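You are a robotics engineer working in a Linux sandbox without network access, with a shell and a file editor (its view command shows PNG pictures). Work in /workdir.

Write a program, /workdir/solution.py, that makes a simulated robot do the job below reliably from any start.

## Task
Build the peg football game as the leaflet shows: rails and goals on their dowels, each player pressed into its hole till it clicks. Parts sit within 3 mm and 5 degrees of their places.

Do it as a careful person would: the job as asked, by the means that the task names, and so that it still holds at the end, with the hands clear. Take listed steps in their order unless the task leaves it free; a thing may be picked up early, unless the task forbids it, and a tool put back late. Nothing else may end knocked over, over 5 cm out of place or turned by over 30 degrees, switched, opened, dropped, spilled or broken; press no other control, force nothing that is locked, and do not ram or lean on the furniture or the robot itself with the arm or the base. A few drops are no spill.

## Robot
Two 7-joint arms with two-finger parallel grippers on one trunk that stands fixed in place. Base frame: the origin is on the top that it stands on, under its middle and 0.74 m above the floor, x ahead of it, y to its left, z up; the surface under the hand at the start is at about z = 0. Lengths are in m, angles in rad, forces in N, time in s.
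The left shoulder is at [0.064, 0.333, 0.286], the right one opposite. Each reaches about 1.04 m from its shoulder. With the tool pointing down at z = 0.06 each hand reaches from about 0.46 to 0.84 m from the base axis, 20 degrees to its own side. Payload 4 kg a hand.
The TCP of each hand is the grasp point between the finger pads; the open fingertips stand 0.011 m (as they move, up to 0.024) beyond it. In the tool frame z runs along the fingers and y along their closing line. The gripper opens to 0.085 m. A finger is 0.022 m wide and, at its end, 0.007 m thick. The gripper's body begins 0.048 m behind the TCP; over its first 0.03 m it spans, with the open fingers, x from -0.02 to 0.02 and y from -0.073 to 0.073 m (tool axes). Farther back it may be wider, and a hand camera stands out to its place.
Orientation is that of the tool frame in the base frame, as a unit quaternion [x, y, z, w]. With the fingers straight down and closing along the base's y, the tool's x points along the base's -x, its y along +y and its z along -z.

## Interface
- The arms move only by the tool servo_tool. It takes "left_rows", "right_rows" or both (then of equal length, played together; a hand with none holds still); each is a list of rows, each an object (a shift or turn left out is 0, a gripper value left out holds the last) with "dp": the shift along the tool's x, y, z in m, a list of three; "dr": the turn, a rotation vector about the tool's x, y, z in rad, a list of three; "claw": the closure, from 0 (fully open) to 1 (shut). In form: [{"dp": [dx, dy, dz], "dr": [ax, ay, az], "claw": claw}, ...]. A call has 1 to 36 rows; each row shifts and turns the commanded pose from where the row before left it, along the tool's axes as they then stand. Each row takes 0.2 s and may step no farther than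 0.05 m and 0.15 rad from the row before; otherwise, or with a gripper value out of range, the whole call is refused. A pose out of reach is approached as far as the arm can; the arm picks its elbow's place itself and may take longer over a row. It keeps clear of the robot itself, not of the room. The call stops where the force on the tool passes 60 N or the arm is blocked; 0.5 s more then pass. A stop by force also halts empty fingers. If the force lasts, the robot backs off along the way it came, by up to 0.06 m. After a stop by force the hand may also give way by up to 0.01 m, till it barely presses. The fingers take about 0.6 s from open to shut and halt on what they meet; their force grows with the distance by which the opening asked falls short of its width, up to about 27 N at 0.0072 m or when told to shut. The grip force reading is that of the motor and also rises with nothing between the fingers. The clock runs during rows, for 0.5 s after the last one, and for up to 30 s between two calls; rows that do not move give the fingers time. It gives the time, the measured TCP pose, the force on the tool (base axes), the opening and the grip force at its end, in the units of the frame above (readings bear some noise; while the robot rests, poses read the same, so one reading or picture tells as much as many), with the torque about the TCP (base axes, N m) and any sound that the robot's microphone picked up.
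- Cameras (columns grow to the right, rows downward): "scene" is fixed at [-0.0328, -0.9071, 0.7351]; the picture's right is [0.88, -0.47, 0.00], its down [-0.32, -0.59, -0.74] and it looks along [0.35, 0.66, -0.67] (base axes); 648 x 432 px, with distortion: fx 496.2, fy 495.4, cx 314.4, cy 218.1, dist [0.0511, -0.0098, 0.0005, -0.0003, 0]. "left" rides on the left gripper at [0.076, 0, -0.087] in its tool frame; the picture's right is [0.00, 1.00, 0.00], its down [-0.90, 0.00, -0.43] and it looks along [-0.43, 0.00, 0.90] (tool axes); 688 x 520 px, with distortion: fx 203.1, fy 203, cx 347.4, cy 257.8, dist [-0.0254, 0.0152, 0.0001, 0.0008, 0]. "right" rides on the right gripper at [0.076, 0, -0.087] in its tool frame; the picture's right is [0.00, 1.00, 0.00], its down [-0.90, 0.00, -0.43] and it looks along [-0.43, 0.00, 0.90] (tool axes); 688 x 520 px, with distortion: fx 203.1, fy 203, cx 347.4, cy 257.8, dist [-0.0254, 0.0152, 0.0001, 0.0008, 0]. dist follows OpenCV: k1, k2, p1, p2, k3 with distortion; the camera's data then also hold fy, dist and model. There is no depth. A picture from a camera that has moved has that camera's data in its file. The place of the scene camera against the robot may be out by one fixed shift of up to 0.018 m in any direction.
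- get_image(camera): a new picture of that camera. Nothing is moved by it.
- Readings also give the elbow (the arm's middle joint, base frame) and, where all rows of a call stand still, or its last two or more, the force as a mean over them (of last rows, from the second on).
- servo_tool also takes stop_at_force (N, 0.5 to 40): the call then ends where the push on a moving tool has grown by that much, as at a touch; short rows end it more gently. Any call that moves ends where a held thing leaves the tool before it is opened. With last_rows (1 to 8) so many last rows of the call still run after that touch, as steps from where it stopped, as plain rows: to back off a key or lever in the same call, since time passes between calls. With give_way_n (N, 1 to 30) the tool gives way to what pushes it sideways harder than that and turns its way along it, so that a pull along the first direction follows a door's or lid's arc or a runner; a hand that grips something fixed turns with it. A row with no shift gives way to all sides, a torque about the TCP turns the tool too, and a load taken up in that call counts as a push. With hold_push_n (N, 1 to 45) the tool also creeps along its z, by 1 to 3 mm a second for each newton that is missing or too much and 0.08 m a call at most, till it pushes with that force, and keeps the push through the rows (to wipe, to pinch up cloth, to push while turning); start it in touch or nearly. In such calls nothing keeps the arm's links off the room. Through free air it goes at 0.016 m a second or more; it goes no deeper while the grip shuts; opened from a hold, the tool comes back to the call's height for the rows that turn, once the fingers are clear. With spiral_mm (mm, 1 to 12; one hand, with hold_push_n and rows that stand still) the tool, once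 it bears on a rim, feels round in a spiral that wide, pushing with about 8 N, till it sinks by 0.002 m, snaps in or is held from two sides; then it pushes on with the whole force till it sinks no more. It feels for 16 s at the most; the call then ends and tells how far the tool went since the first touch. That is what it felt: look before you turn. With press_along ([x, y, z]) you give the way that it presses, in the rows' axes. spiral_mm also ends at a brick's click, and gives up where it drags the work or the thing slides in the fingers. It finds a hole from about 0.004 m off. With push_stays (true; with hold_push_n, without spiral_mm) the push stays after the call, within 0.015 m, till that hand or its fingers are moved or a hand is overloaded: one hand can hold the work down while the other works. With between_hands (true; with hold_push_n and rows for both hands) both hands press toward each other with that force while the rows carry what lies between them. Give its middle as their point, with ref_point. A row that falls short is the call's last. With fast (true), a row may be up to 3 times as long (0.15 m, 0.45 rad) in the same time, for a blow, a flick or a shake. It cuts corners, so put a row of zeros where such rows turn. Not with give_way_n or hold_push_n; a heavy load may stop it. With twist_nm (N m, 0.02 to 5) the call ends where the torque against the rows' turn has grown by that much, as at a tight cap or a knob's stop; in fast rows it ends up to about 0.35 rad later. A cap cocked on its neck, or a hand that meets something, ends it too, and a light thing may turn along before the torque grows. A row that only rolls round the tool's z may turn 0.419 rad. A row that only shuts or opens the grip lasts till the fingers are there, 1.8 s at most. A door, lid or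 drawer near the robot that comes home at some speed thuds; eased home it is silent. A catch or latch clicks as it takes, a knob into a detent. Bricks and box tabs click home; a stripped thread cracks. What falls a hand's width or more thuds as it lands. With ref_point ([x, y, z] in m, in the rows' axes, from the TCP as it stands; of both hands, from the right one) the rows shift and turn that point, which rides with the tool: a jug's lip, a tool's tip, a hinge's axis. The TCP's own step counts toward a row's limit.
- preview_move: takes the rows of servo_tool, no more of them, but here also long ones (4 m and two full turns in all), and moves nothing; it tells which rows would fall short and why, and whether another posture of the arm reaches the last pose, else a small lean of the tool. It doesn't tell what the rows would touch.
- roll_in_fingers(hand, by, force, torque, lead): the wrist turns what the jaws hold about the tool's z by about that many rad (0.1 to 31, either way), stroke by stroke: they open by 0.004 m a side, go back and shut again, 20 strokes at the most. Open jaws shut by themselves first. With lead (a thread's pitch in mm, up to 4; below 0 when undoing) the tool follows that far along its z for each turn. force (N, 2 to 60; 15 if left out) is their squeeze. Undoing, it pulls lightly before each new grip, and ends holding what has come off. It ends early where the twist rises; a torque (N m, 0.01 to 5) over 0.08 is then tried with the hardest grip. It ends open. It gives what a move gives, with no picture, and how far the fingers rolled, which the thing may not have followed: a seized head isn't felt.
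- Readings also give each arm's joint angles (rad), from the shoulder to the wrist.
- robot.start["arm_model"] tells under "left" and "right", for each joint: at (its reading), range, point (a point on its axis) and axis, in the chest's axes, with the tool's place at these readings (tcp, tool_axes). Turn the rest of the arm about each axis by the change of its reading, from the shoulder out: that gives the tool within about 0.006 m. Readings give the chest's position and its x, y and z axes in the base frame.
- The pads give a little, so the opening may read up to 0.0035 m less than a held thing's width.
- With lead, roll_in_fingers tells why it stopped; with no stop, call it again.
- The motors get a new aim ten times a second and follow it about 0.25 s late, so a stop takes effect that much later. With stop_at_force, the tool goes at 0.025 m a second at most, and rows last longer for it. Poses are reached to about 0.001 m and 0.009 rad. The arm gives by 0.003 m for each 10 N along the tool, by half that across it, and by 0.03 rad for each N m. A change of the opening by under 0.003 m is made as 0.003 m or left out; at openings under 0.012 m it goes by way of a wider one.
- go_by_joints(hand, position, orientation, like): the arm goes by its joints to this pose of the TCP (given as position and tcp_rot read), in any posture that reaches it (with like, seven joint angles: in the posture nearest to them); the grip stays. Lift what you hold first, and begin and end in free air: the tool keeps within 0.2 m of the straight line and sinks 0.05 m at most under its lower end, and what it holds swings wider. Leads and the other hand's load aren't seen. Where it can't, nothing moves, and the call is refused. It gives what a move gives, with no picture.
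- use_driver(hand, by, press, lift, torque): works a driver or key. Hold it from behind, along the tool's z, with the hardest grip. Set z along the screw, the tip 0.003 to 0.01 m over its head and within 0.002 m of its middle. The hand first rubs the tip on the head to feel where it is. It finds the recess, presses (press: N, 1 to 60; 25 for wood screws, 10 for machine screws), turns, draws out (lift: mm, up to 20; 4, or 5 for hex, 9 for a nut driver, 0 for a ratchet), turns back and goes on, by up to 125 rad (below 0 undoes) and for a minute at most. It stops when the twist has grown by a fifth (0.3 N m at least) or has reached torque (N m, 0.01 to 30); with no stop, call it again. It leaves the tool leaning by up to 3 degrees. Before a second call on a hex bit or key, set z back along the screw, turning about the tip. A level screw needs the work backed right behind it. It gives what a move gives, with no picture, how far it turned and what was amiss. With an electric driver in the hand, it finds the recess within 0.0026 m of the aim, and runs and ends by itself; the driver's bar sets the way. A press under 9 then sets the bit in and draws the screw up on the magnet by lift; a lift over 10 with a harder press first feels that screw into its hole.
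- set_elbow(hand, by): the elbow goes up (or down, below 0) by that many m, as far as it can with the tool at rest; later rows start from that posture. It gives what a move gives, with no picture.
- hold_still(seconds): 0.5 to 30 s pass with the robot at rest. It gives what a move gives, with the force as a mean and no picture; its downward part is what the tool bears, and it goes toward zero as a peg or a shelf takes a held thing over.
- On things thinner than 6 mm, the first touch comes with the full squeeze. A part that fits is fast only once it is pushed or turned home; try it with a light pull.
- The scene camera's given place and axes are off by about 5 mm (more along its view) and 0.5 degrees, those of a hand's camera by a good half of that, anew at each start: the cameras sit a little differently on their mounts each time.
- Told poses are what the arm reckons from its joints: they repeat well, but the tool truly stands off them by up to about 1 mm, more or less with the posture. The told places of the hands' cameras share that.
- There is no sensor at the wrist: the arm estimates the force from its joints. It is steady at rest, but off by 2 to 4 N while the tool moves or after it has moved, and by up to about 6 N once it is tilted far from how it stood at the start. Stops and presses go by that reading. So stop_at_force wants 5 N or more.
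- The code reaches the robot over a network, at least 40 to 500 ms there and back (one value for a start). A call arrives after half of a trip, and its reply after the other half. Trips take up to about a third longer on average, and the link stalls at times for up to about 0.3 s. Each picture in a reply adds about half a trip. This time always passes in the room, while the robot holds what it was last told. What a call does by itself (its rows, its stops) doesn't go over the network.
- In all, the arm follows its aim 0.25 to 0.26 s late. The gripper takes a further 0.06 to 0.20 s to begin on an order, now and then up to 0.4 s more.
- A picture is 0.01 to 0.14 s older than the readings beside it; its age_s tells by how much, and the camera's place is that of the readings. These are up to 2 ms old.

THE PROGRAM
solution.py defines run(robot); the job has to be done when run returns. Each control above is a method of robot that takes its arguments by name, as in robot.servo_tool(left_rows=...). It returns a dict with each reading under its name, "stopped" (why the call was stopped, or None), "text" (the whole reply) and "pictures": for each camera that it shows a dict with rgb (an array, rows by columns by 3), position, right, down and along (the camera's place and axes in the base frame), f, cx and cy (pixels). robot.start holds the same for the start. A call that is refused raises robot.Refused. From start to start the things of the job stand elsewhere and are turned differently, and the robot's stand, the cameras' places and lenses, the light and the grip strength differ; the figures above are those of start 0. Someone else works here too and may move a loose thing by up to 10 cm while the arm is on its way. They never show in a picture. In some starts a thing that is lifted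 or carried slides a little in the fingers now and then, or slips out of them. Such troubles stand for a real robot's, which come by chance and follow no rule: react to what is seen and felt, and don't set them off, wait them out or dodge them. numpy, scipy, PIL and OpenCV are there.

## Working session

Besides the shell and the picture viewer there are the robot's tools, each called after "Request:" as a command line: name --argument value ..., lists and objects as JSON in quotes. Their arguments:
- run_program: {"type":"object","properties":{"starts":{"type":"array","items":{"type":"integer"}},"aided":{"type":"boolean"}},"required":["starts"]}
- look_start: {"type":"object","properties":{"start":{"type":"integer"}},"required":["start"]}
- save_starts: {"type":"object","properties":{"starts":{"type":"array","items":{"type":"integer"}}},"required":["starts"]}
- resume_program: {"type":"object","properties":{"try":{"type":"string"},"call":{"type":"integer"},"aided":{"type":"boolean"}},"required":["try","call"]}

Start 0 reads:
time_s: 0.0
left_position: [0.3721, -0.0556, 0.3401]
left_tcp_rot: [0.001, 1.0, 0.0, 0.0]
left_contact_force: [0.1, 0.1, -0.1]
left_ft_torque: [-0.03, 0.02, 0.0]
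left_finger_gap: 0.0851
left_grasp_force: 0.1
left_joint angles: [0.951, 0.445, 0.108, 1.178, -0.045, 1.52, 2.292]
left_elbow: [0.1701, 0.1849, 0.665]
right_position: [0.4756, -0.5367, 0.2624]
right_tcp_rot: [0.001, 1.0, 0.0, 0.0]
right_contact_force: [0.0, 0.0, 0.0]
right_ft_torque: [0.0, -0.01, 0.0]
right_finger_gap: 0.0851
right_grasp_force: 0.1
right_joint angles: [-0.04, 0.447, 0.646, 1.508, -0.276, 1.279, -2.424]
right_elbow: [0.2438, -0.3438, 0.6642]
chest position: [0.0001, 0.0001, 0.2858]
chest axes: [[1.0, -0.0004, 0.0], [0.0004, 1.0, 0.0], [0.0, 0.0, 1.0]]
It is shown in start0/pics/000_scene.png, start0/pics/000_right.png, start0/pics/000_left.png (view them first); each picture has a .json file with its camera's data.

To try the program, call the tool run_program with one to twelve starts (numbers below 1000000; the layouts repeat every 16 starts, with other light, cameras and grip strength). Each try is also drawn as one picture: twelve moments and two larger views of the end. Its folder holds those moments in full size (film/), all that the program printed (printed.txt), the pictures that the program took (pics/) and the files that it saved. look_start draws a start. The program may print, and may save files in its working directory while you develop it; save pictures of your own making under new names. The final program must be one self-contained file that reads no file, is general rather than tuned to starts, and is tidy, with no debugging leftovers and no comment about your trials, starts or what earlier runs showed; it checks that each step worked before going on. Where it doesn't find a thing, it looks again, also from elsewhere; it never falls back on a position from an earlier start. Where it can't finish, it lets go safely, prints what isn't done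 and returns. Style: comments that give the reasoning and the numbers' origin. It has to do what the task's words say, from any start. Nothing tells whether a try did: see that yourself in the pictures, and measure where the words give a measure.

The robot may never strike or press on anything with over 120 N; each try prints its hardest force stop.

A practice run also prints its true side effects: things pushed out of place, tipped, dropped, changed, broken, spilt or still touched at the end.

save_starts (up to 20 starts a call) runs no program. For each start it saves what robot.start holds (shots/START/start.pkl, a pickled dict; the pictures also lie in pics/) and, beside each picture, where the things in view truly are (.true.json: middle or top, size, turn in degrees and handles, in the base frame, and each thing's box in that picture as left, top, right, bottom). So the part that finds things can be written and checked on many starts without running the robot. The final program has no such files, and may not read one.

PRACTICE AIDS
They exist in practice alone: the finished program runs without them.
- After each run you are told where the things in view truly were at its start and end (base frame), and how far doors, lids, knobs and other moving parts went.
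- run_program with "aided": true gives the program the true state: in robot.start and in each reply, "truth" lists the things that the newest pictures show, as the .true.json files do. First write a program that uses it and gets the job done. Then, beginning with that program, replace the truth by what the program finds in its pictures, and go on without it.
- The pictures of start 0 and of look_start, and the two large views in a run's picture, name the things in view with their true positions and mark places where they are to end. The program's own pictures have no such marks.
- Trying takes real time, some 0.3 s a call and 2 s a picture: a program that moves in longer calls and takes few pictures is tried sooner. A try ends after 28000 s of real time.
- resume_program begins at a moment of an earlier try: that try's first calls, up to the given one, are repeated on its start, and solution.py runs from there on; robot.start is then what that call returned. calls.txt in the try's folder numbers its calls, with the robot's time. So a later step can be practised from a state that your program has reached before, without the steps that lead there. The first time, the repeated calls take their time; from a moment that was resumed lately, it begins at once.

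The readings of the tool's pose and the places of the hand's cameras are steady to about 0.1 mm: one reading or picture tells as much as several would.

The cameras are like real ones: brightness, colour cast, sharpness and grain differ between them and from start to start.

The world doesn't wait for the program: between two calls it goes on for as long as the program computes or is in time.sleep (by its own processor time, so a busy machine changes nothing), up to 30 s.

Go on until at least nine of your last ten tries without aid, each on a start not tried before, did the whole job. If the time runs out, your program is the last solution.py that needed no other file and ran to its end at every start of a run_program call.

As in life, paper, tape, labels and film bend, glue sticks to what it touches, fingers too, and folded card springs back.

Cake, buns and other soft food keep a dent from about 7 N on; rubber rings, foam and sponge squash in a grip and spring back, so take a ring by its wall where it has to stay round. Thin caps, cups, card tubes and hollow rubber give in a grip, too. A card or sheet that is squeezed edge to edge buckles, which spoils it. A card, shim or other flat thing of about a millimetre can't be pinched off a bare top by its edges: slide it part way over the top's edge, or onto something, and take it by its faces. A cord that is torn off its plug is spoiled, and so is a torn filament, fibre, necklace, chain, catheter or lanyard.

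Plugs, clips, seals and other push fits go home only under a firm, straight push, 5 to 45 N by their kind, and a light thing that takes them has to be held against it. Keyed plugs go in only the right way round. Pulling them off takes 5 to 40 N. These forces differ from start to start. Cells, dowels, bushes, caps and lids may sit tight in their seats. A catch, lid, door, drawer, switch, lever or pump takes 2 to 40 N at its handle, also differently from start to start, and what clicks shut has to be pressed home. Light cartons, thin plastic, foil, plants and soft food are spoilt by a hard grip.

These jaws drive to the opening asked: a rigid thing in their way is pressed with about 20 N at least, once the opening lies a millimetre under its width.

```bash
cd /workdir; ls -laR . | head -50; for f in start0/pics/*.json; do echo $f; cat $f; echo; done; nproc; free -g; python3 -c "import cv2, scipy, numpy; print(cv2.__version__, scipy.__version__, numpy.__version__)"; pip list 2>/dev/null
```

```text
.:
total 16
drwxr-xr-x  4 agent agent 4096 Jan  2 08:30 .
drwxr-xr-x 22 root  root  4096 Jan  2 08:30 ..
drwxr-xr-x  2 agent agent 4096 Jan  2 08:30 pics
drwxr-xr-x  3 agent agent 4096 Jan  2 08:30 start0

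./pics:
total 8
drwxr-xr-x 2 agent agent 4096 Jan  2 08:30 .
drwxr-xr-x 4 agent agent 4096 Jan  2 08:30 ..

./start0:
total 12
drwxr-xr-x 3 agent agent 4096 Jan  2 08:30 .
drwxr-xr-x 4 agent agent 4096 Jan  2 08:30 ..
drwxr-xr-x 2 agent agent 4096 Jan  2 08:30 pics

./start0/pics:
total 1420
drwxr-xr-x 2 agent agent   4096 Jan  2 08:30 .
drwxr-xr-x 3 agent agent   4096 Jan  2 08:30 ..
-rw-r--r-- 1 agent agent    274 Jan  1  1970 000_left.json
-rw-r--r-- 1 agent agent 475741 Jan  1  1970 000_left.png
-rw-r--r-- 1 agent agent    274 Jan  1  1970 000_right.json
-rw-r--r-- 1 agent agent 492975 Jan  1  1970 000_right.png
-rw-r--r-- 1 agent agent    278 Jan  1  1970 000_scene.json
-rw-r--r-- 1 agent agent 457976 Jan  1  1970 000_scene.png
start0/pics/000_left.json
{"position": [0.2958, -0.0547, 0.4268], "right": [0.0007, 1.0, -0.0002], "down": [0.9024, -0.0004, 0.431], "along": [0.431, -0.0005, -0.9024], "f": 203.1, "cx": 347.4, "cy": 257.8, "fy": 203.0, "dist": [-0.0254, 0.0152, 0.0001, 0.0008, 0], "model": "radial", "age_s": 0.053}
start0/pics/000_right.json
{"position": [0.3982, -0.5359, 0.3497], "right": [0.0008, 1.0, 0.0012], "down": [0.9024, -0.0012, 0.4307], "along": [0.4307, 0.0008, -0.9024], "f": 203.1, "cx": 347.4, "cy": 257.8, "fy": 203.0, "dist": [-0.0254, 0.0152, 0.0001, 0.0008, 0], "model": "radial", "age_s": 0.046}
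start0/pics/000_scene.json
{"position": [-0.0328, -0.9071, 0.7351], "right": [0.8824, -0.4705, 0.0], "down": [-0.315, -0.5907, -0.7429], "along": [0.3495, 0.6555, -0.6694], "f": 496.2, "cx": 314.4, "cy": 218.1, "fy": 495.4, "dist": [0.0511, -0.0098, 0.0005, -0.0003, 0], "model": "radial", "age_s": 0.033}
2
               total        used        free      shared  buff/cache   available
Mem:               3           0           3           0           0           3
Swap:              0           0           0
4.12.0 1.16.1 2.3.5
```

View /workdir/start0/pics/000_scene.png

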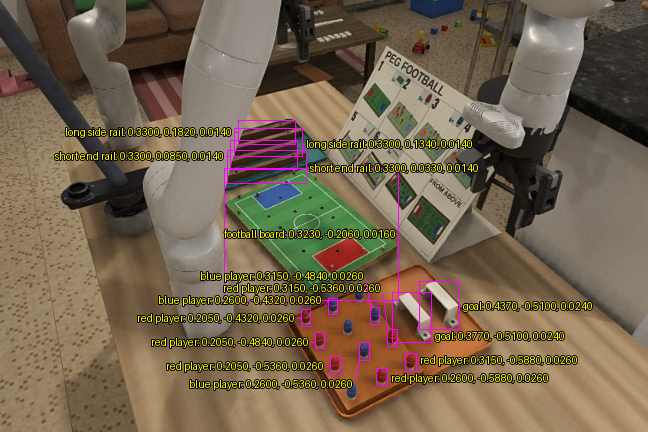

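View /workdir/start0/pics/000_right.png

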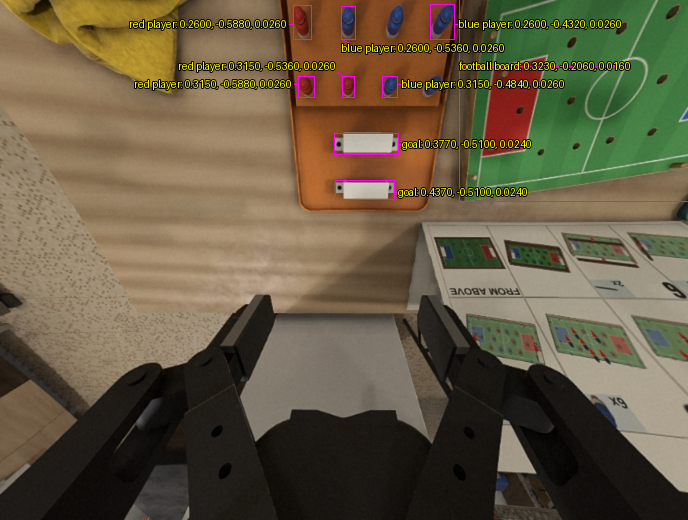

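View /workdir/start0/pics/000_left.png

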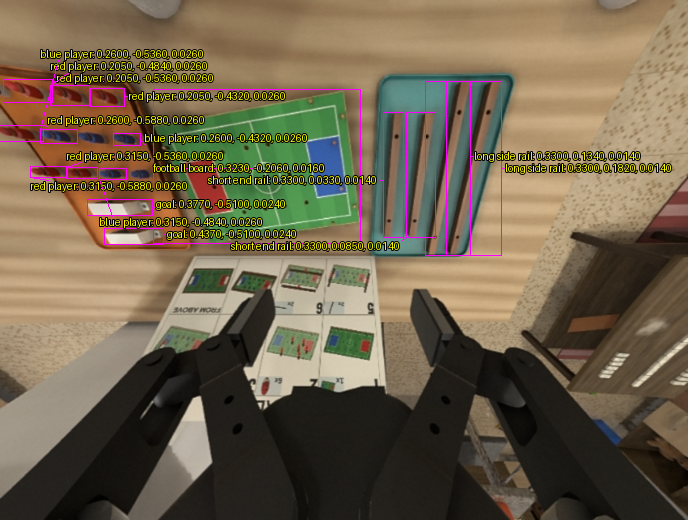

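Request:
save_starts --starts '[0,1,2,3,4,5,6,7,8,9,10,11,12,13,14,15]'

```text
shots/0: start.pkl, pics/000_scene.true.json, pics/000_right.true.json, pics/000_left.true.json
shots/1: start.pkl, pics/000_scene.true.json, pics/000_right.true.json, pics/000_left.true.json
shots/2: start.pkl, pics/000_scene.true.json, pics/000_right.true.json, pics/000_left.true.json
shots/3: start.pkl, pics/000_scene.true.json, pics/000_right.true.json, pics/000_left.true.json
shots/4: start.pkl, pics/000_scene.true.json, pics/000_right.true.json, pics/000_left.true.json
shots/5: start.pkl, pics/000_scene.true.json, pics/000_right.true.json, pics/000_left.true.json
shots/6: start.pkl, pics/000_scene.true.json, pics/000_right.true.json, pics/000_left.true.json
shots/7: start.pkl, pics/000_scene.true.json, pics/000_right.true.json, pics/000_left.true.json
shots/8: start.pkl, pics/000_scene.true.json, pics/000_right.true.json, pics/000_left.true.json
shots/9: start.pkl, pics/000_scene.true.json, pics/000_right.true.json, pics/000_left.true.json
shots/10: start.pkl, pics/000_scene.true.json, pics/000_right.true.json, pics/000_left.true.json
shots/11: start.pkl, pics/000_scene.true.json, pics/000_right.true.json, pics/000_left.true.json
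shots/12: start.pkl, pics/000_scene.true.json, pics/000_right.true.json, pics/000_left.true.json
shots/13: start.pkl, pics/000_scene.true.json, pics/000_right.true.json, pics/000_left.true.json
shots/14: start.pkl, pics/000_scene.true.json, pics/000_right.true.json, pics/000_left.true.json
shots/15: start.pkl, pics/000_scene.true.json, pics/000_right.true.json, pics/000_left.true.json
```

```bash
cd /workdir; ls -R shots/0; cat shots/0/pics/000_scene.true.json; echo; python3 -c "
import pickle
d=pickle.load(open('shots/0/start.pkl','rb'))
for k,v in d.items():
    if k=='pictures':
        for c,p in v.items(): print(c,{a:(b if a!='rgb' else b.shape) for a,b in p.items()})
    else: print(k,repr(v))
"
```

```text
shots/0:
pics
start.pkl

shots/0/pics:
000_left.json
000_left.png
000_left.true.json
000_right.json
000_right.png
000_right.true.json
000_scene.json
000_scene.png
000_scene.true.json
{"time_s": 0.0, "things": [{"name": "football board", "centre": [0.323, -0.206, 0.016], "size": [0.33, 0.22, 0.032], "yaw": 98.0, "tilt": 0, "foot_top_z": [0.0, 0.032], "box": [224, 168, 398, 300]}, {"name": "long side rail", "centre": [0.33, 0.182, 0.014], "size": [0.301, 0.014, 0.02], "yaw": 0.0, "tilt": 0, "foot_top_z": [0.004, 0.024], "box": [238, 120, 295, 144]}, {"name": "short end rail", "centre": [0.33, 0.085, 0.014], "size": [0.22, 0.014, 0.02], "yaw": 0.0, "tilt": 0, "foot_top_z": [0.004, 0.024], "box": [230, 140, 297, 169]}, {"name": "goal", "centre": [0.377, -0.51, 0.024], "size": [0.022, 0.092, 0.04], "yaw": 0.0, "tilt": 0, "foot_top_z": [0.004, 0.044], "box": [392, 292, 431, 342]}, {"name": "long side rail", "centre": [0.33, 0.134, 0.014], "size": [0.301, 0.014, 0.02], "yaw": 0.0, "tilt": 0, "foot_top_z": [0.004, 0.024], "box": [234, 128, 302, 156]}, {"name": "short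 end rail", "centre": [0.33, 0.033, 0.014], "size": [0.22, 0.014, 0.02], "yaw": 0.0, "tilt": 0, "foot_top_z": [0.004, 0.024], "box": [227, 150, 306, 183]}, {"name": "goal", "centre": [0.437, -0.51, 0.024], "size": [0.022, 0.092, 0.04], "yaw": 0.0, "tilt": 0, "foot_top_z": [0.004, 0.044], "box": [419, 281, 459, 329]}, {"name": "red player", "centre": [0.315, -0.588, 0.026], "size": [0.015, 0.015, 0.043], "yaw": -90.0, "tilt": 0, "foot_top_z": [0.005, 0.047], "box": [405, 353, 416, 371]}, {"name": "red player", "centre": [0.26, -0.588, 0.026], "size": [0.015, 0.015, 0.043], "yaw": -90.0, "tilt": 0, "foot_top_z": [0.005, 0.047], "box": [376, 368, 387, 385]}, {"name": "red player", "centre": [0.205, -0.536, 0.026], "size": [0.015, 0.015, 0.043], "yaw": -90.0, "tilt": 0, "foot_top_z": [0.005, 0.047], "box": [330, 356, 340, 374]}, {"name": "red player", "centre": [0.315, -0.536, 0.026], "size": [0.015, 0.015, 0.043], "yaw": -90.0, "tilt": 0, "foot_top_z": [0.005, 0.047], "box": [387, 329, 397, 346]}, {"name": "red player", "centre": [0.205, -0.432, 0.026], "size": [0.015, 0.015, 0.043], "yaw": -90.0, "tilt": 0, "foot_top_z": [0.005, 0.047], "box": [301, 309, 310, 326]}, {"name": "red player", "centre": [0.205, -0.484, 0.026], "size": [0.015, 0.015, 0.043], "yaw": -90.0, "tilt": 0, "foot_top_z": [0.005, 0.047], "box": [315, 332, 324, 348]}, {"name": "blue player", "centre": [0.26, -0.432, 0.026], "size": [0.015, 0.015, 0.043], "yaw": -90.0, "tilt": 0, "foot_top_z": [0.005, 0.047], "box": [328, 298, 337, 314]}, {"name": "blue player", "centre": [0.26, -0.536, 0.026], "size": [0.015, 0.015, 0.043], "yaw": -90.0, "tilt": 0, "foot_top_z": [0.005, 0.047], "box": [359, 342, 369, 360]}, {"name": "blue player", "centre": [0.315, -0.484, 0.026], "size": [0.015, 0.015, 0.043], "yaw": -90.0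, "tilt": 0, "foot_top_z": [0.005, 0.047], "box": [370, 307, 379, 324]}]}
stopped None
text 'time_s: 0.0\nleft_position: [0.3721, -0.0556, 0.3401]\nleft_tcp_rot: [0.001, 1.0, 0.0, 0.0]\nleft_contact_force: [0.1, 0.1, -0.1]\nleft_ft_torque: [-0.03, 0.02, 0.0]\nleft_finger_gap: 0.0851\nleft_grasp_force: 0.1\nleft_joint angles: [0.951, 0.445, 0.108, 1.178, -0.045, 1.52, 2.292]\nleft_elbow: [0.1701, 0.1849, 0.665]\nright_position: [0.4756, -0.5367, 0.2624]\nright_tcp_rot: [0.001, 1.0, 0.0, 0.0]\nright_contact_force: [0.0, 0.0, 0.0]\nright_ft_torque: [0.0, -0.01, 0.0]\nright_finger_gap: 0.0851\nright_grasp_force: 0.1\nright_joint angles: [-0.04, 0.447, 0.646, 1.508, -0.276, 1.279, -2.424]\nright_elbow: [0.2438, -0.3438, 0.6642]\nchest position: [0.0001, 0.0001, 0.2858]\nchest axes: [[1.0, -0.0004, 0.0], [0.0004, 1.0, 0.0], [0.0, 0.0, 1.0]]'
time_s 0.0
left_position [0.3721, -0.0556, 0.3401]
left_tcp_rot [0.001, 1.0, 0.0, 0.0]
left_contact_force [0.1, 0.1, -0.1]
left_ft_torque [-0.03, 0.02, 0.0]
left_finger_gap 0.0851
left_grasp_force 0.1
left_joint angles [0.951, 0.445, 0.108, 1.178, -0.045, 1.52, 2.292]
left_elbow [0.1701, 0.1849, 0.665]
right_position [0.4756, -0.5367, 0.2624]
right_tcp_rot [0.001, 1.0, 0.0, 0.0]
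right_contact_force [0.0, 0.0, 0.0]
right_ft_torque [0.0, -0.01, 0.0]
right_finger_gap 0.0851
right_grasp_force 0.1
right_joint angles [-0.04, 0.447, 0.646, 1.508, -0.276, 1.279, -2.424]
right_elbow [0.2438, -0.3438, 0.6642]
chest position [0.0001, 0.0001, 0.2858]
chest axes [[1.0, -0.0004, 0.0], [0.0004, 1.0, 0.0], [0.0, 0.0, 1.0]]
scene {'position': array([-0.0328, -0.9071,  0.7351]), 'right': array([ 0.8824, -0.4705,  0.    ]), 'down': array([-0.315 , -0.5907, -0.7429]), 'along': array([ 0.3495,  0.6555, -0.6694]), 'f': 496.2, 'cx': 314.4, 'cy': 218.1, 'fy': 495.4, 'dist': array([ 0.0511, -0.0098,  0.0005, -0.0003,  0.    ]), 'model': 'radial', 'age_s': 0.033, 'rgb': (432, 648, 3)}
right {'position': array([ 0.3982, -0.5359,  0.3497]), 'right': array([8.0e-04, 1.0e+00, 1.2e-03]), 'down': array([ 0.9024, -0.0012,  0.4307]), 'along': array([ 4.307e-01,  8.000e-04, -9.024e-01]), 'f': 203.1, 'cx': 347.4, 'cy': 257.8, 'fy': 203.0, 'dist': array([-0.0254,  0.0152,  0.0001,  0.0008,  0.    ]), 'model': 'radial', 'age_s': 0.046, 'rgb': (520, 688, 3)}
left {'position': array([ 0.2958, -0.0547,  0.4268]), 'right': array([ 7.e-04,  1.e+00, -2.e-04]), 'down': array([ 9.024e-01, -4.000e-04,  4.310e-01]), 'along': array([ 4.310e-01, -5.000e-04, -9.024e-01]), 'f': 203.1, 'cx': 347.4, 'cy': 257.8, 'fy': 203.0, 'dist': array([-0.0254,  0.0152,  0.0001,  0.0008,  0.    ]), 'model': 'radial', 'age_s': 0.053, 'rgb': (520, 688, 3)}
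arm_model {'left': {'at': [0.95068, 0.44454, 0.10786, 1.17792, -0.04625, 1.52018, 2.29144], 'range': [[-3.05433, 3.05433], [-2.19911, 2.19911], [-3.05433, 3.05433], [0.03491, 2.53073], [-3.05433, 3.05433], [-2.04204, 2.04204], [-3.05433, 3.05433]], 'point': [[0.06, 0.33, -0.1283], [0.0644, 0.3331, 0.0], [0.1222, 0.2632, 0.19], [0.1699, 0.1854, 0.3796], [0.3024, 0.0247, 0.369], [0.372, -0.055, 0.3638], [0.372, -0.0552, 0.1963]], 'axis': [[0.0, 0.0, -1.0], [0.8138, 0.5812, 0.0], [0.25, -0.35, 0.9028], [0.7526, 0.6569, 0.0463], [0.6585, -0.751, -0.0495], [0.7519, 0.6593, 0.0002], [0.0009, -0.0007, -1.0]], 'slides': [False, False, False, False, False, False, False], 'tcp': [0.3722, -0.0553, 0.0543], 'tool_axes': [[-1.0, 0.0008, -0.0009], [0.0008, 1.0, -0.0007], [0.0009, -0.0007, -1.0]]}, 'right': {'at': [-0.03979, 0.44611, 0.64577, 1.50744, -0.27559, 1.28002, -2.42479], 'range': [[-3.05433, 3.05433], [-2.19911, 2.19911], [-3.05433, 3.05433], [0.03491, 2.53073], [-3.05433, 3.05433], [-2.04204, 2.04204], [-3.05433, 3.05433]], 'point': [[0.06, -0.33, -0.1283], [0.0598, -0.3354, 0.0], [0.1502, -0.3453, 0.1898], [0.2446, -0.344, 0.3779], [0.3987, -0.4703, 0.3165], [0.4753, -0.5369, 0.2861], [0.4755, -0.5366, 0.1187]], 'axis': [[0.0, 0.0, 1.0], [0.0397, 0.9992, 0.0], [-0.4312, 0.0171, -0.9021], [0.5742, 0.7764, -0.2597], [-0.7219, 0.6298, 0.2868], [0.6576, 0.7533, 0.001], [-0.0006, -0.0008, 1.0]], 'slides': [False, False, False, False, False, False, False], 'tcp': [0.4756, -0.5365, -0.0234], 'tool_axes': [[-1.0, 0.0009, -0.0006], [0.0009, 1.0, 0.0008], [0.0006, 0.0008, -1.0]]}}
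```

```bash
cd /workdir; mkdir -p v; python3 -c "
import cv2,numpy as np
for nm in ['scene','left','right']:
  for g in range(4):
    ims=[cv2.imread(f'shots/{i}/pics/000_{nm}.png') for i in range(4*g,4*g+4)]
    cv2.imwrite(f'v/{nm}{g}.png',np.vstack([np.hstack(ims[:2]),np.hstack(ims[2:])]))
"
```

```text
(no output)
```

View /workdir/v/scene0.png

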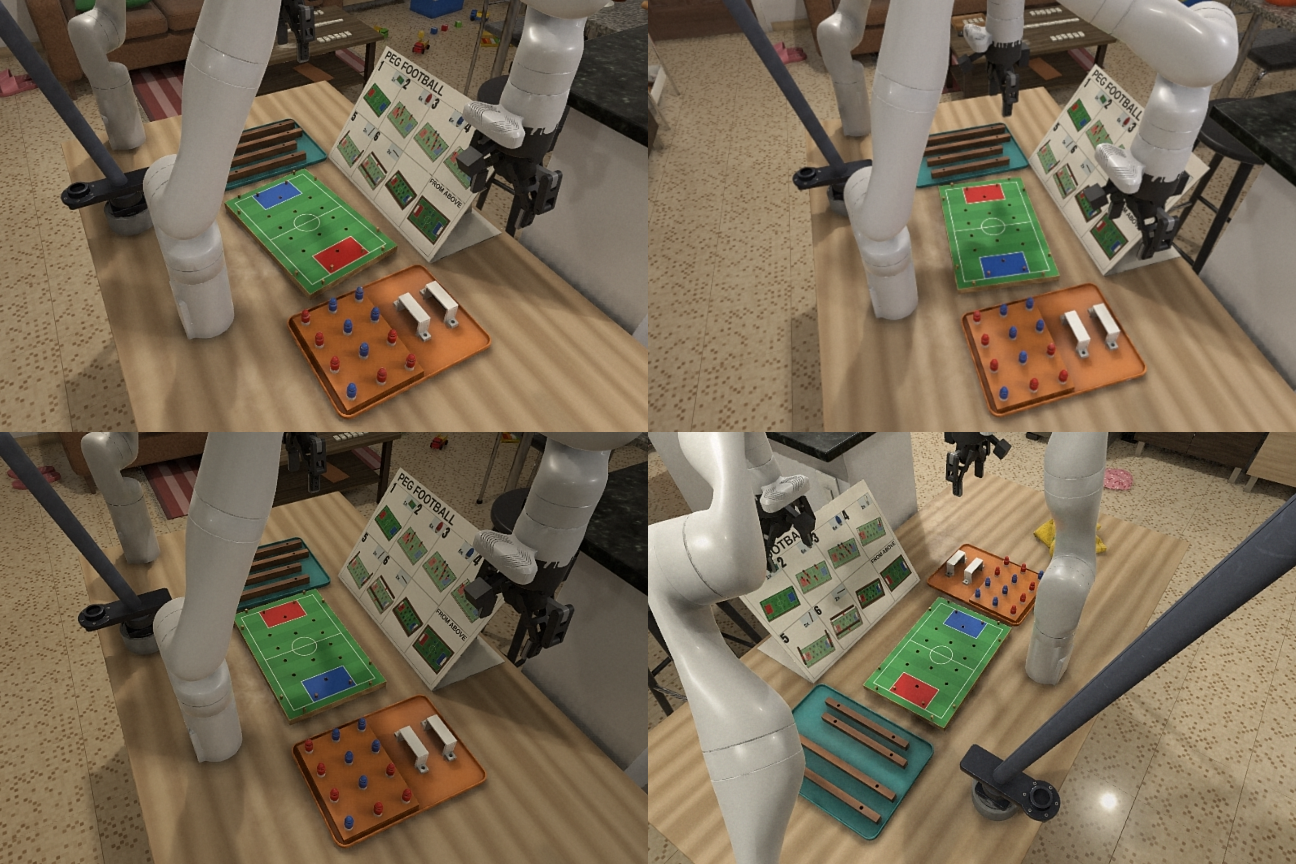

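View /workdir/v/scene1.png

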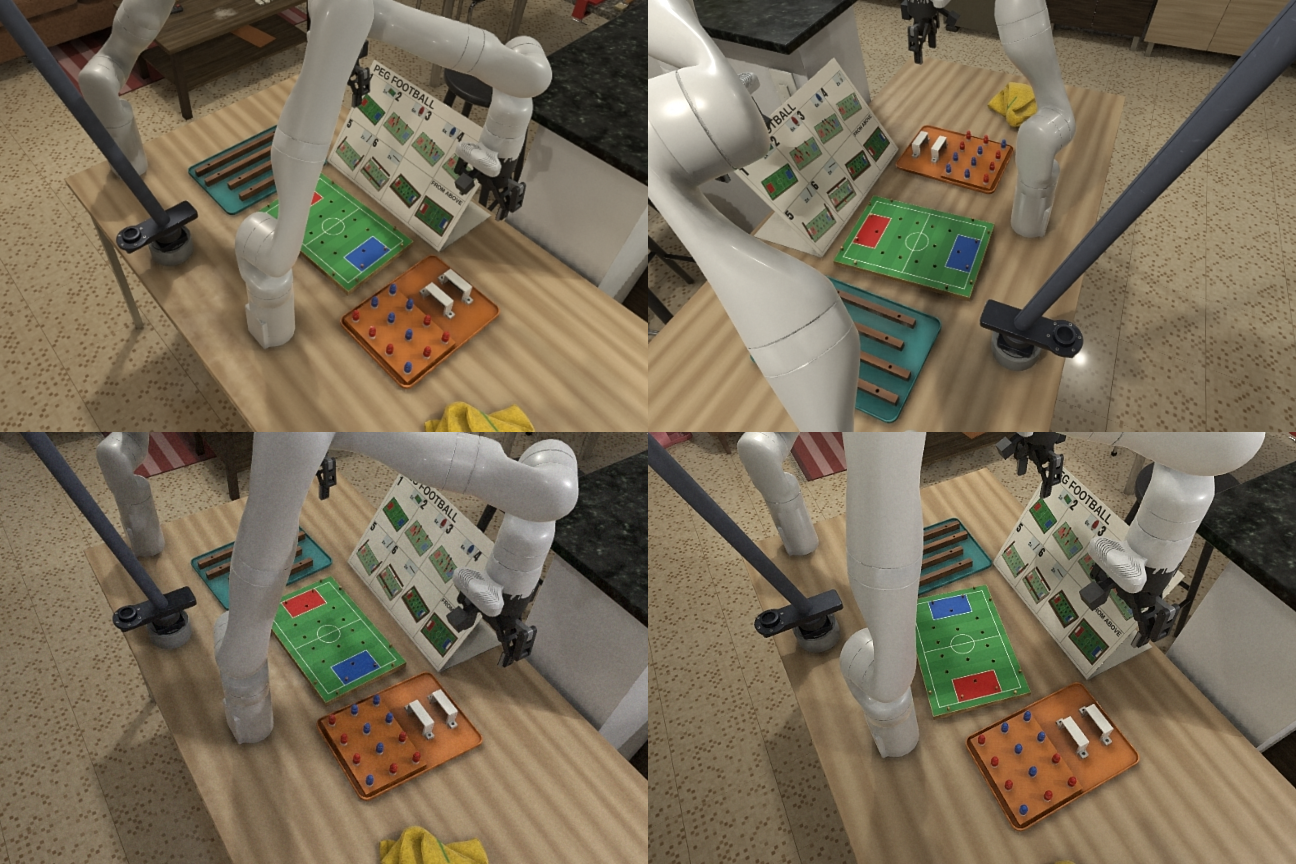

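View /workdir/v/scene2.png

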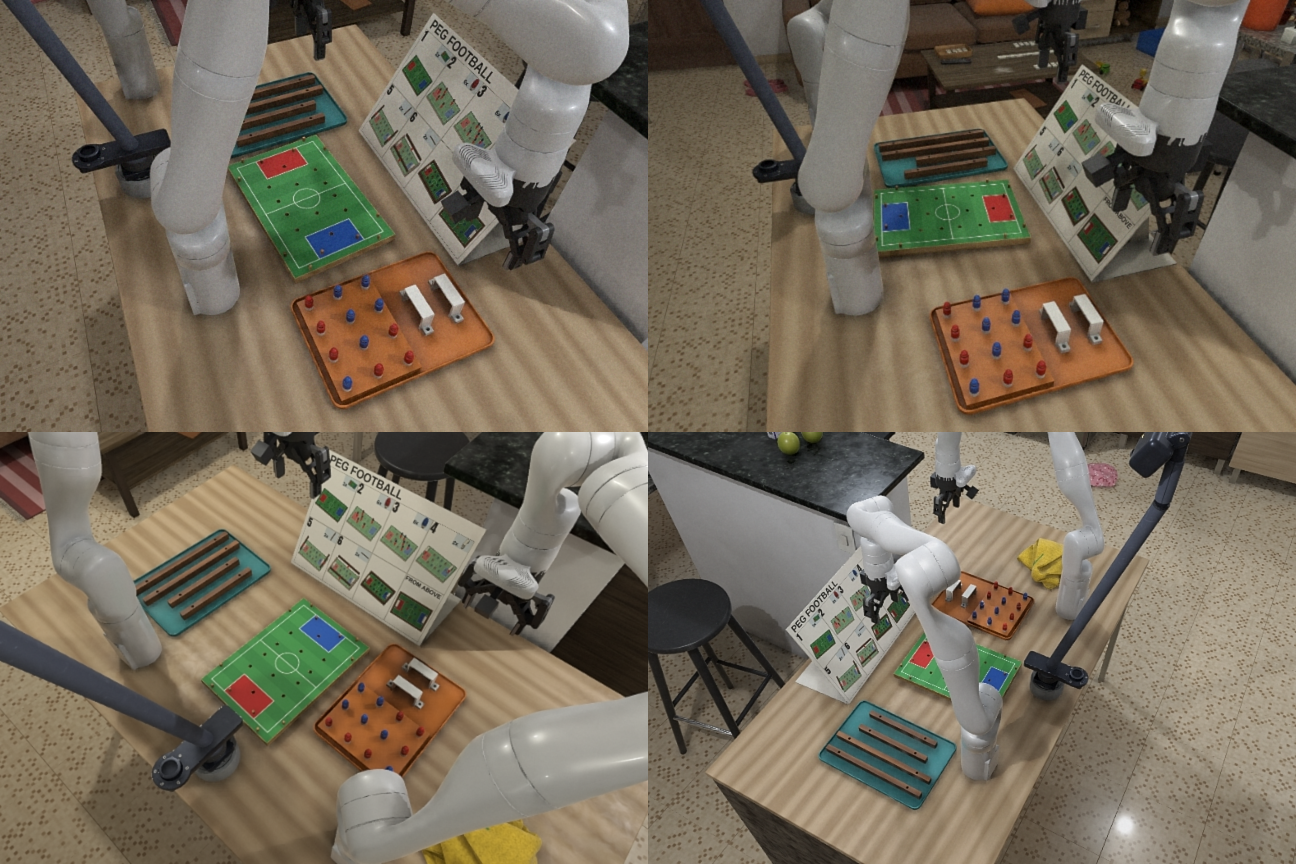

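View /workdir/v/scene3.png

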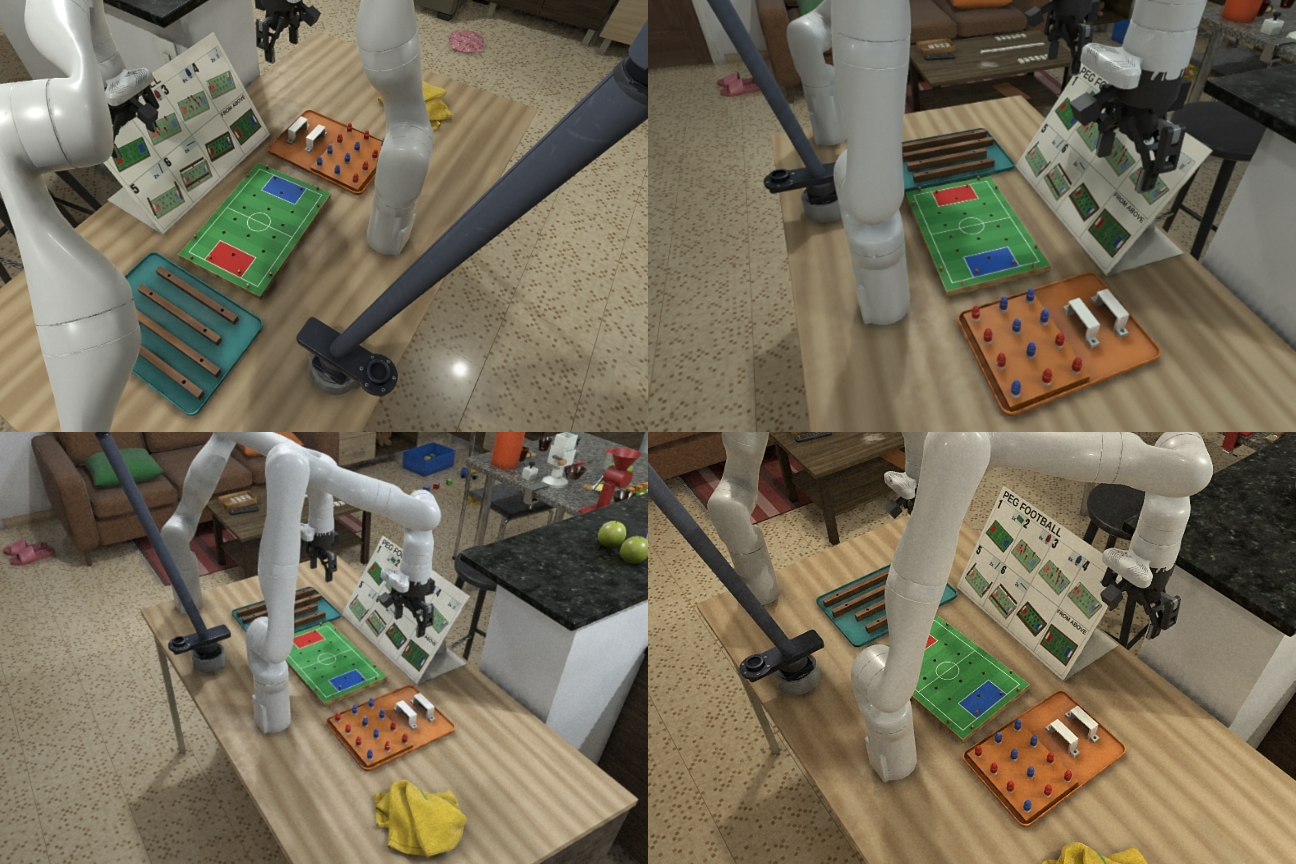

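```bash
cd /workdir; cat > truth.py <<'E'
import json,pickle
def things(i):
    out={}
    for c in ['scene','left','right']:
        for t in json.load(open(f'shots/{i}/pics/000_{c}.true.json'))['things']:
            out[(t['name'],tuple(t['centre']))]=t
    return list(out.values())
if __name__=='__main__':
  for i in range(16):
    T=things(i); d=pickle.load(open(f'shots/{i}/start.pkl','rb'))
    print(i,'L',d['left_position'],d['left_tcp_rot'],'R',d['right_position'],d['right_tcp_rot'],'chest',d['chest position'],'scene',d['pictures']['scene']['position'])
    for t in T:
        if 'player' not in t['name']: print('   ',t['name'],t['centre'],t['size'],t['yaw'],t['foot_top_z'])
    P=[t for t in T if 'player' in t['name']]
    print('    players',len(P),sum('red' in t['name'] for t in P),sorted({t['centre'][0] for t in P}),sorted({t['centre'][1] for t in P}),{t['yaw'] for t in P},{tuple(t['size']) for t in P},{tuple(t['foot_top_z']) for t in P})
E
python3 truth.py | awk '{ if ($0 ~ /short|long/) {n++; if (n%4!=1) next}; print}' 
```

```text
0 L [0.3721, -0.0556, 0.3401] [0.001, 1.0, 0.0, 0.0] R [0.4756, -0.5367, 0.2624] [0.001, 1.0, 0.0, 0.0] chest [0.0001, 0.0001, 0.2858] scene [-0.0328 -0.9071  0.7351]
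    football board [0.323, -0.206, 0.016] [0.33, 0.22, 0.032] 98.0 [0.0, 0.032]
    long side rail [0.33, 0.182, 0.014] [0.301, 0.014, 0.02] 0.0 [0.004, 0.024]
    goal [0.377, -0.51, 0.024] [0.022, 0.092, 0.04] 0.0 [0.004, 0.044]
    goal [0.437, -0.51, 0.024] [0.022, 0.092, 0.04] 0.0 [0.004, 0.044]
    players 9 6 [0.205, 0.26, 0.315] [-0.588, -0.536, -0.484, -0.432] {-90.0} {(0.015, 0.015, 0.043)} {(0.005, 0.047)}
1 L [0.3735, -0.0486, 0.2572] [0.0, 1.0, 0.0, 0.0] R [0.4431, -0.4813, 0.2518] [-0.002, 1.0, 0.0, -0.002] chest [-0.0, 0.0, 0.2859] scene [ 0.0632 -0.8953  0.7789]
    football board [0.316, -0.202, 0.016] [0.33, 0.22, 0.032] -97.0 [0.0, 0.032]
    long side rail [0.33, 0.182, 0.014] [0.301, 0.014, 0.02] 0.0 [0.004, 0.024]
    goal [0.377, -0.51, 0.024] [0.022, 0.092, 0.04] 0.0 [0.004, 0.044]
    goal [0.437, -0.51, 0.024] [0.022, 0.092, 0.04] 0.0 [0.004, 0.044]
    players 9 6 [0.205, 0.26, 0.315] [-0.588, -0.536, -0.484, -0.432] {-90.0} {(0.015, 0.015, 0.043)} {(0.005, 0.047)}
2 L [0.3718, -0.057, 0.3392] [0.001, 1.0, 0.0, 0.0] R [0.4756, -0.5311, 0.2997] [0.001, 1.0, 0.0, 0.0] chest [-0.0001, -0.0001, 0.2858] scene [ 0.0177 -0.8652  0.7932]
    football board [0.304, -0.194, 0.016] [0.33, 0.22, 0.032] -89.0 [0.0, 0.032]
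    long side rail [0.312, 0.176, 0.014] [0.301, 0.014, 0.02] -2.0 [0.004, 0.024]
    goal [0.375, -0.513, 0.024] [0.022, 0.092, 0.04] -1.0 [0.004, 0.044]
    goal [0.435, -0.513, 0.024] [0.022, 0.092, 0.04] -1.0 [0.004, 0.044]
    players 9 6 [0.202, 0.203, 0.256, 0.257, 0.258, 0.311, 0.312, 0.313] [-0.59, -0.589, -0.538, -0.537, -0.486, -0.485, -0.433] {-91.0} {(0.015, 0.015, 0.043)} {(0.005, 0.047)}
3 L [0.5372, -0.0836, 0.3095] [0.0, 1.0, 0.0, 0.0] R [0.3882, -0.4926, 0.3033] [0.0, 1.0, 0.001, 0.0] chest [-0.0, -0.0001, 0.2857] scene [-0.1169  0.2821  0.8593]
    football board [0.283, -0.214, 0.016] [0.33, 0.22, 0.032] -87.0 [0.0, 0.032]
    long side rail [0.31, 0.174, 0.014] [0.301, 0.014, 0.02] 3.0 [0.004, 0.024]
    goal [0.377, -0.51, 0.024] [0.022, 0.092, 0.04] 0.0 [0.004, 0.044]
    goal [0.437, -0.51, 0.024] [0.022, 0.092, 0.04] 0.0 [0.004, 0.044]
    players 9 6 [0.205, 0.26, 0.315] [-0.588, -0.536, -0.484, -0.432] {-90.0} {(0.015, 0.015, 0.043)} {(0.005, 0.047)}
4 L [0.451, -0.0897, 0.3045] [0.0, 1.0, 0.0, 0.0] R [0.4728, -0.4928, 0.2558] [0.0, 1.0, 0.0, 0.0] chest [0.0001, 0.0001, 0.2858] scene [-0.3077 -0.9277  1.0958]
    football board [0.339, -0.199, 0.016] [0.33, 0.22, 0.032] -87.0 [0.0, 0.032]
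    long side rail [0.33, 0.182, 0.014] [0.301, 0.014, 0.02] 0.0 [0.004, 0.024]
    goal [0.377, -0.51, 0.024] [0.022, 0.092, 0.04] 0.0 [0.004, 0.044]
    goal [0.437, -0.51, 0.024] [0.022, 0.092, 0.04] 0.0 [0.004, 0.044]
    players 9 6 [0.205, 0.26, 0.315] [-0.588, -0.536, -0.484, -0.432] {-90.0} {(0.015, 0.015, 0.043)} {(0.005, 0.047)}
5 L [0.5431, -0.0149, 0.3227] [0.0, 1.0, 0.0, 0.0] R [0.4531, -0.6062, 0.252] [0.0, 1.0, 0.0, 0.0] chest [-0.0001, 0.0001, 0.2857] scene [-0.0263  0.3911  0.8248]
    football board [0.295, -0.162, 0.016] [0.33, 0.22, 0.032] -176.0 [0.0, 0.032]
    long side rail [0.325, 0.18, 0.014] [0.301, 0.014, 0.02] -2.0 [0.004, 0.024]
    goal [0.377, -0.497, 0.024] [0.022, 0.092, 0.04] -1.0 [0.004, 0.044]
    goal [0.437, -0.497, 0.024] [0.022, 0.092, 0.04] -1.0 [0.004, 0.044]
    players 9 6 [0.205, 0.206, 0.259, 0.26, 0.261, 0.314, 0.315] [-0.574, -0.522, -0.521, -0.47, -0.469, -0.418, -0.417] {-91.0} {(0.015, 0.015, 0.043)} {(0.005, 0.047)}
6 L [0.3741, -0.0417, 0.3307] [0.0, 1.0, -0.001, 0.001] R [0.395, -0.5812, 0.353] [0.0, 1.0, 0.0, 0.0] chest [0.0001, 0.0001, 0.2859] scene [-0.1474 -0.9825  1.0964]
    football board [0.326, -0.203, 0.016] [0.33, 0.22, 0.032] -89.0 [0.0, 0.032]
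    long side rail [0.297, 0.184, 0.014] [0.301, 0.014, 0.02] 4.0 [0.004, 0.024]
    goal [0.376, -0.504, 0.024] [0.022, 0.092, 0.04] -2.0 [0.004, 0.044]
    goal [0.436, -0.507, 0.024] [0.022, 0.092, 0.04] -2.0 [0.004, 0.044]
    players 9 6 [0.203, 0.205, 0.207, 0.256, 0.258, 0.262, 0.311, 0.313, 0.315] [-0.58, -0.578, -0.528, -0.526, -0.524, -0.476, -0.472, -0.422, -0.42] {-92.0} {(0.015, 0.015, 0.043)} {(0.005, 0.047)}
7 L [0.5409, -0.0513, 0.281] [0.001, 1.0, 0.0, 0.0] R [0.4196, -0.4661, 0.3329] [0.001, 1.0, 0.0, 0.0] chest [0.0001, -0.0002, 0.2858] scene [-0.0023 -0.7421  0.883 ]
    football board [0.287, -0.199, 0.016] [0.33, 0.22, 0.032] 77.0 [0.0, 0.032]
    long side rail [0.33, 0.182, 0.014] [0.301, 0.014, 0.02] 0.0 [0.004, 0.024]
    goal [0.377, -0.51, 0.024] [0.022, 0.092, 0.04] 0.0 [0.004, 0.044]
    goal [0.437, -0.51, 0.024] [0.022, 0.092, 0.04] 0.0 [0.004, 0.044]
    players 9 6 [0.205, 0.26, 0.315] [-0.588, -0.536, -0.484, -0.432] {-90.0} {(0.015, 0.015, 0.043)} {(0.005, 0.047)}
8 L [0.3755, -0.0308, 0.2675] [0.0, 1.0, 0.0, 0.001] R [0.4284, -0.5533, 0.252] [0.0, 1.0, 0.0, 0.0] chest [0.0, -0.0002, 0.2858] scene [ 0.0357 -0.8511  0.8157]
    football board [0.297, -0.198, 0.016] [0.33, 0.22, 0.032] -85.0 [0.0, 0.032]
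    long side rail [0.324, 0.179, 0.014] [0.301, 0.014, 0.02] 1.0 [0.004, 0.024]
    goal [0.377, -0.51, 0.024] [0.022, 0.092, 0.04] 0.0 [0.004, 0.044]
    goal [0.437, -0.51, 0.024] [0.022, 0.092, 0.04] 0.0 [0.004, 0.044]
    players 9 6 [0.205, 0.26, 0.315] [-0.588, -0.536, -0.484, -0.432] {-90.0} {(0.015, 0.015, 0.043)} {(0.005, 0.047)}
9 L [0.5375, -0.0759, 0.2926] [0.003, 1.0, -0.001, -0.001] R [0.4326, -0.5709, 0.2838] [0.0, 1.0, 0.0, 0.001] chest [-0.0001, 0.0001, 0.2857] scene [ 0.06   -0.9575  0.6708]
    football board [0.282, -0.153, 0.016] [0.33, 0.22, 0.032] 172.0 [0.0, 0.032]
    long side rail [0.33, 0.182, 0.014] [0.301, 0.014, 0.02] 0.0 [0.004, 0.024]
    goal [0.377, -0.51, 0.024] [0.022, 0.092, 0.04] 0.0 [0.004, 0.044]
    goal [0.437, -0.51, 0.024] [0.022, 0.092, 0.04] 0.0 [0.004, 0.044]
    players 9 6 [0.205, 0.26, 0.315] [-0.588, -0.536, -0.484, -0.432] {-90.0} {(0.015, 0.015, 0.043)} {(0.005, 0.047)}
10 L [0.4328, 0.1548, 0.3533] [0.001, 1.0, 0.0, 0.0] R [0.4669, -0.2782, 0.2719] [0.001, 1.0, 0.0, 0.0] chest [-0.0, 0.0, 0.286] scene [-0.0963 -0.3713  0.8986]
    football board [0.256, 0.038, 0.016] [0.33, 0.22, 0.032] -2.0 [0.0, 0.032]
    long side rail [0.305, 0.47, 0.014] [0.301, 0.014, 0.02] -4.0 [0.004, 0.024]
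    goal [0.377, -0.21, 0.024] [0.022, 0.092, 0.04] 0.0 [0.004, 0.044]
    goal [0.437, -0.21, 0.024] [0.022, 0.092, 0.04] 0.0 [0.004, 0.044]
    players 9 6 [0.205, 0.26, 0.315] [-0.288, -0.236, -0.184, -0.132] {-90.0} {(0.015, 0.015, 0.043)} {(0.005, 0.047)}
11 L [0.4223, 0.1818, 0.3013] [0.0, 1.0, 0.0, 0.0] R [0.477, -0.2607, 0.2989] [0.001, 1.0, 0.0, 0.001] chest [0.0, -0.0001, 0.2856] scene [-0.2808  1.0491  1.4536]
    football board [0.261, 0.076, 0.016] [0.33, 0.22, 0.032] -179.0 [0.0, 0.032]
    long side rail [0.296, 0.488, 0.014] [0.301, 0.014, 0.02] 0.0 [0.004, 0.024]
    goal [0.377, -0.21, 0.024] [0.022, 0.092, 0.04] 0.0 [0.004, 0.044]
    goal [0.437, -0.21, 0.024] [0.022, 0.092, 0.04] 0.0 [0.004, 0.044]
    players 9 6 [0.205, 0.26, 0.315] [-0.288, -0.236, -0.184, -0.132] {-90.0} {(0.015, 0.015, 0.043)} {(0.005, 0.047)}
12 L [0.5359, -0.0897, 0.2608] [0.001, 1.0, -0.001, 0.0] R [0.4442, -0.4698, 0.2946] [0.0, 1.0, -0.001, 0.0] chest [0.0, 0.0001, 0.2858] scene [-0.1254  0.2743  0.8745]
    football board [0.333, -0.191, 0.016] [0.33, 0.22, 0.032] -85.0 [0.0, 0.032]
    long side rail [0.33, 0.182, 0.014] [0.301, 0.014, 0.02] 0.0 [0.004, 0.024]
    goal [0.377, -0.51, 0.024] [0.022, 0.092, 0.04] 0.0 [0.004, 0.044]
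    goal [0.437, -0.51, 0.024] [0.022, 0.092, 0.04] 0.0 [0.004, 0.044]
    players 9 6 [0.205, 0.26, 0.315] [-0.588, -0.536, -0.484, -0.432] {-90.0} {(0.015, 0.015, 0.043)} {(0.005, 0.047)}
13 L [0.5385, -0.0706, 0.3099] [0.001, 1.0, 0.0, 0.0] R [0.3864, -0.4904, 0.3412] [0.001, 1.0, 0.0, 0.0] chest [0.0, 0.0, 0.2858] scene [-0.0074 -0.9181  0.693 ]
    football board [0.287, -0.194, 0.016] [0.33, 0.22, 0.032] -92.0 [0.0, 0.032]
    long side rail [0.33, 0.182, 0.014] [0.301, 0.014, 0.02] 0.0 [0.004, 0.024]
    goal [0.377, -0.502, 0.024] [0.022, 0.092, 0.04] 1.0 [0.004, 0.044]
    goal [0.437, -0.501, 0.024] [0.022, 0.092, 0.04] 1.0 [0.004, 0.044]
    players 9 6 [0.203, 0.204, 0.205, 0.258, 0.26, 0.262, 0.314, 0.315, 0.317] [-0.583, -0.581, -0.532, -0.531, -0.529, -0.48, -0.477, -0.428, -0.427] {-89.0} {(0.015, 0.015, 0.043)} {(0.005, 0.047)}
14 L [0.3718, -0.054, 0.2439] [0.0, 1.0, 0.0, 0.0] R [0.3996, -0.455, 0.2869] [0.001, 1.0, 0.0, 0.0] chest [-0.0, -0.0, 0.2859] scene [-0.4104 -1.413   1.1575]
    football board [0.313, -0.191, 0.016] [0.33, 0.22, 0.032] -89.0 [0.0, 0.032]
    long side rail [0.326, 0.179, 0.014] [0.301, 0.014, 0.02] 0.0 [0.004, 0.024]
    goal [0.377, -0.51, 0.024] [0.022, 0.092, 0.04] 0.0 [0.004, 0.044]
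    goal [0.437, -0.51, 0.024] [0.022, 0.092, 0.04] 0.0 [0.004, 0.044]
    players 9 6 [0.205, 0.26, 0.315] [-0.588, -0.536, -0.484, -0.432] {-90.0} {(0.015, 0.015, 0.043)} {(0.005, 0.047)}
15 L [0.3763, -0.0127, 0.2666] [0.0, 1.0, 0.0, 0.0] R [0.4717, -0.5308, 0.3453] [0.0, 1.0, 0.0, 0.0] chest [0.0002, 0.0, 0.2857] scene [-0.246  -0.9517  1.0995]
    football board [0.288, -0.208, 0.016] [0.33, 0.22, 0.032] -83.0 [0.0, 0.032]
    long side rail [0.318, 0.18, 0.014] [0.301, 0.014, 0.02] 0.0 [0.004, 0.024]
    goal [0.377, -0.51, 0.024] [0.022, 0.092, 0.04] 0.0 [0.004, 0.044]
    goal [0.437, -0.51, 0.024] [0.022, 0.092, 0.04] 0.0 [0.004, 0.044]
    players 9 6 [0.205, 0.26, 0.315] [-0.588, -0.536, -0.484, -0.432] {-90.0} {(0.015, 0.015, 0.043)} {(0.005, 0.047)}
```

```bash
cd /workdir; cat > base.py <<'E'
import numpy as np, cv2, pickle
from scipy.spatial.transform import Rotation as Rot

def tool_R(yaw, pitch=0.0):
    """tool pointing down, yaw about base z; pitch>0 tips fingers forward"""
    R0=np.diag([-1.,1.,-1.])
    return Rot.from_euler('z',yaw).as_matrix()@Rot.from_euler('y',-pitch).as_matrix()@R0

class B:
    def __init__(s,robot):
        s.r=robot; s.last=robot.start
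    def pose(s,h):
        return np.array(s.last[h+'_position']),Rot.from_quat(s.last[h+'_tcp_rot']).as_matrix()
    def rows(s,h,p,R,step=0.04,claw=None):
        p0,R0=s.pose(h)
        rv=Rot.from_matrix(R0.T@R).as_rotvec()
        n=int(max(1,np.ceil(np.linalg.norm(p-p0)/step),np.ceil(np.linalg.norm(rv)/0.14)))
        rows=[];Rc=R0
        for i in range(n):
            row={'dp':(Rc.T@(p-p0)/n).tolist(),'dr':(rv/n).tolist()}
            if claw is not None: row['claw']=claw
            rows.append(row); Rc=Rc@Rot.from_rotvec(rv/n).as_matrix()
        return rows
    def go(s,h,p,R,step=0.04,claw=None,**kw):
        p=np.array(p,float)
        s.last=s.r.servo_tool(**{h+'_rows':s.rows(h,p,R,step,claw)},**kw)
        q,Q=s.pose(h)
        print('go',h,p.round(4),'err',((q-p)*1000).round(1),np.degrees(Rot.from_matrix(Q@R.T).as_rotvec()).round(2),s.last['stopped'],s.last['time_s'],s.last[h+'_joint angles'],s.last[h+'_contact_force'],list(s.last.get('pictures',{})))
        return s.last
    def pic(s,h):
        r=s.r.get_image(camera=h)
        return r['pictures'][h]
E
cat base.py > solution.py; cat >> solution.py <<'E'
def run(robot):
    b=B(robot)
    T=robot.start['truth']
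    print(type(T), str(T)[:300])
    r=b.go('left',[0.35,-0.1,0.30],tool_R(0,0))
    print(r['text'])
    r=robot.get_image(camera='left'); print(r['text'], r.keys())
    for y in (-0.1,-0.2,-0.3):
        b.go('left',[0.42,y,0.24],tool_R(0,0.0)); b.pic('left')
    b.go('left',[0.42,-0.2,0.24],tool_R(0,0.5)); b.pic('left')
    b.go('left',[0.33,-0.2,0.12],tool_R(0,0.0)); b.pic('left')
    b.go('left',[0.33,0.1,0.12],tool_R(0,0.0)); b.pic('left')
    b.go('right',[0.33,-0.51,0.12],tool_R(0,0.0)); b.pic('right')
E
```

```text
(no output)
```

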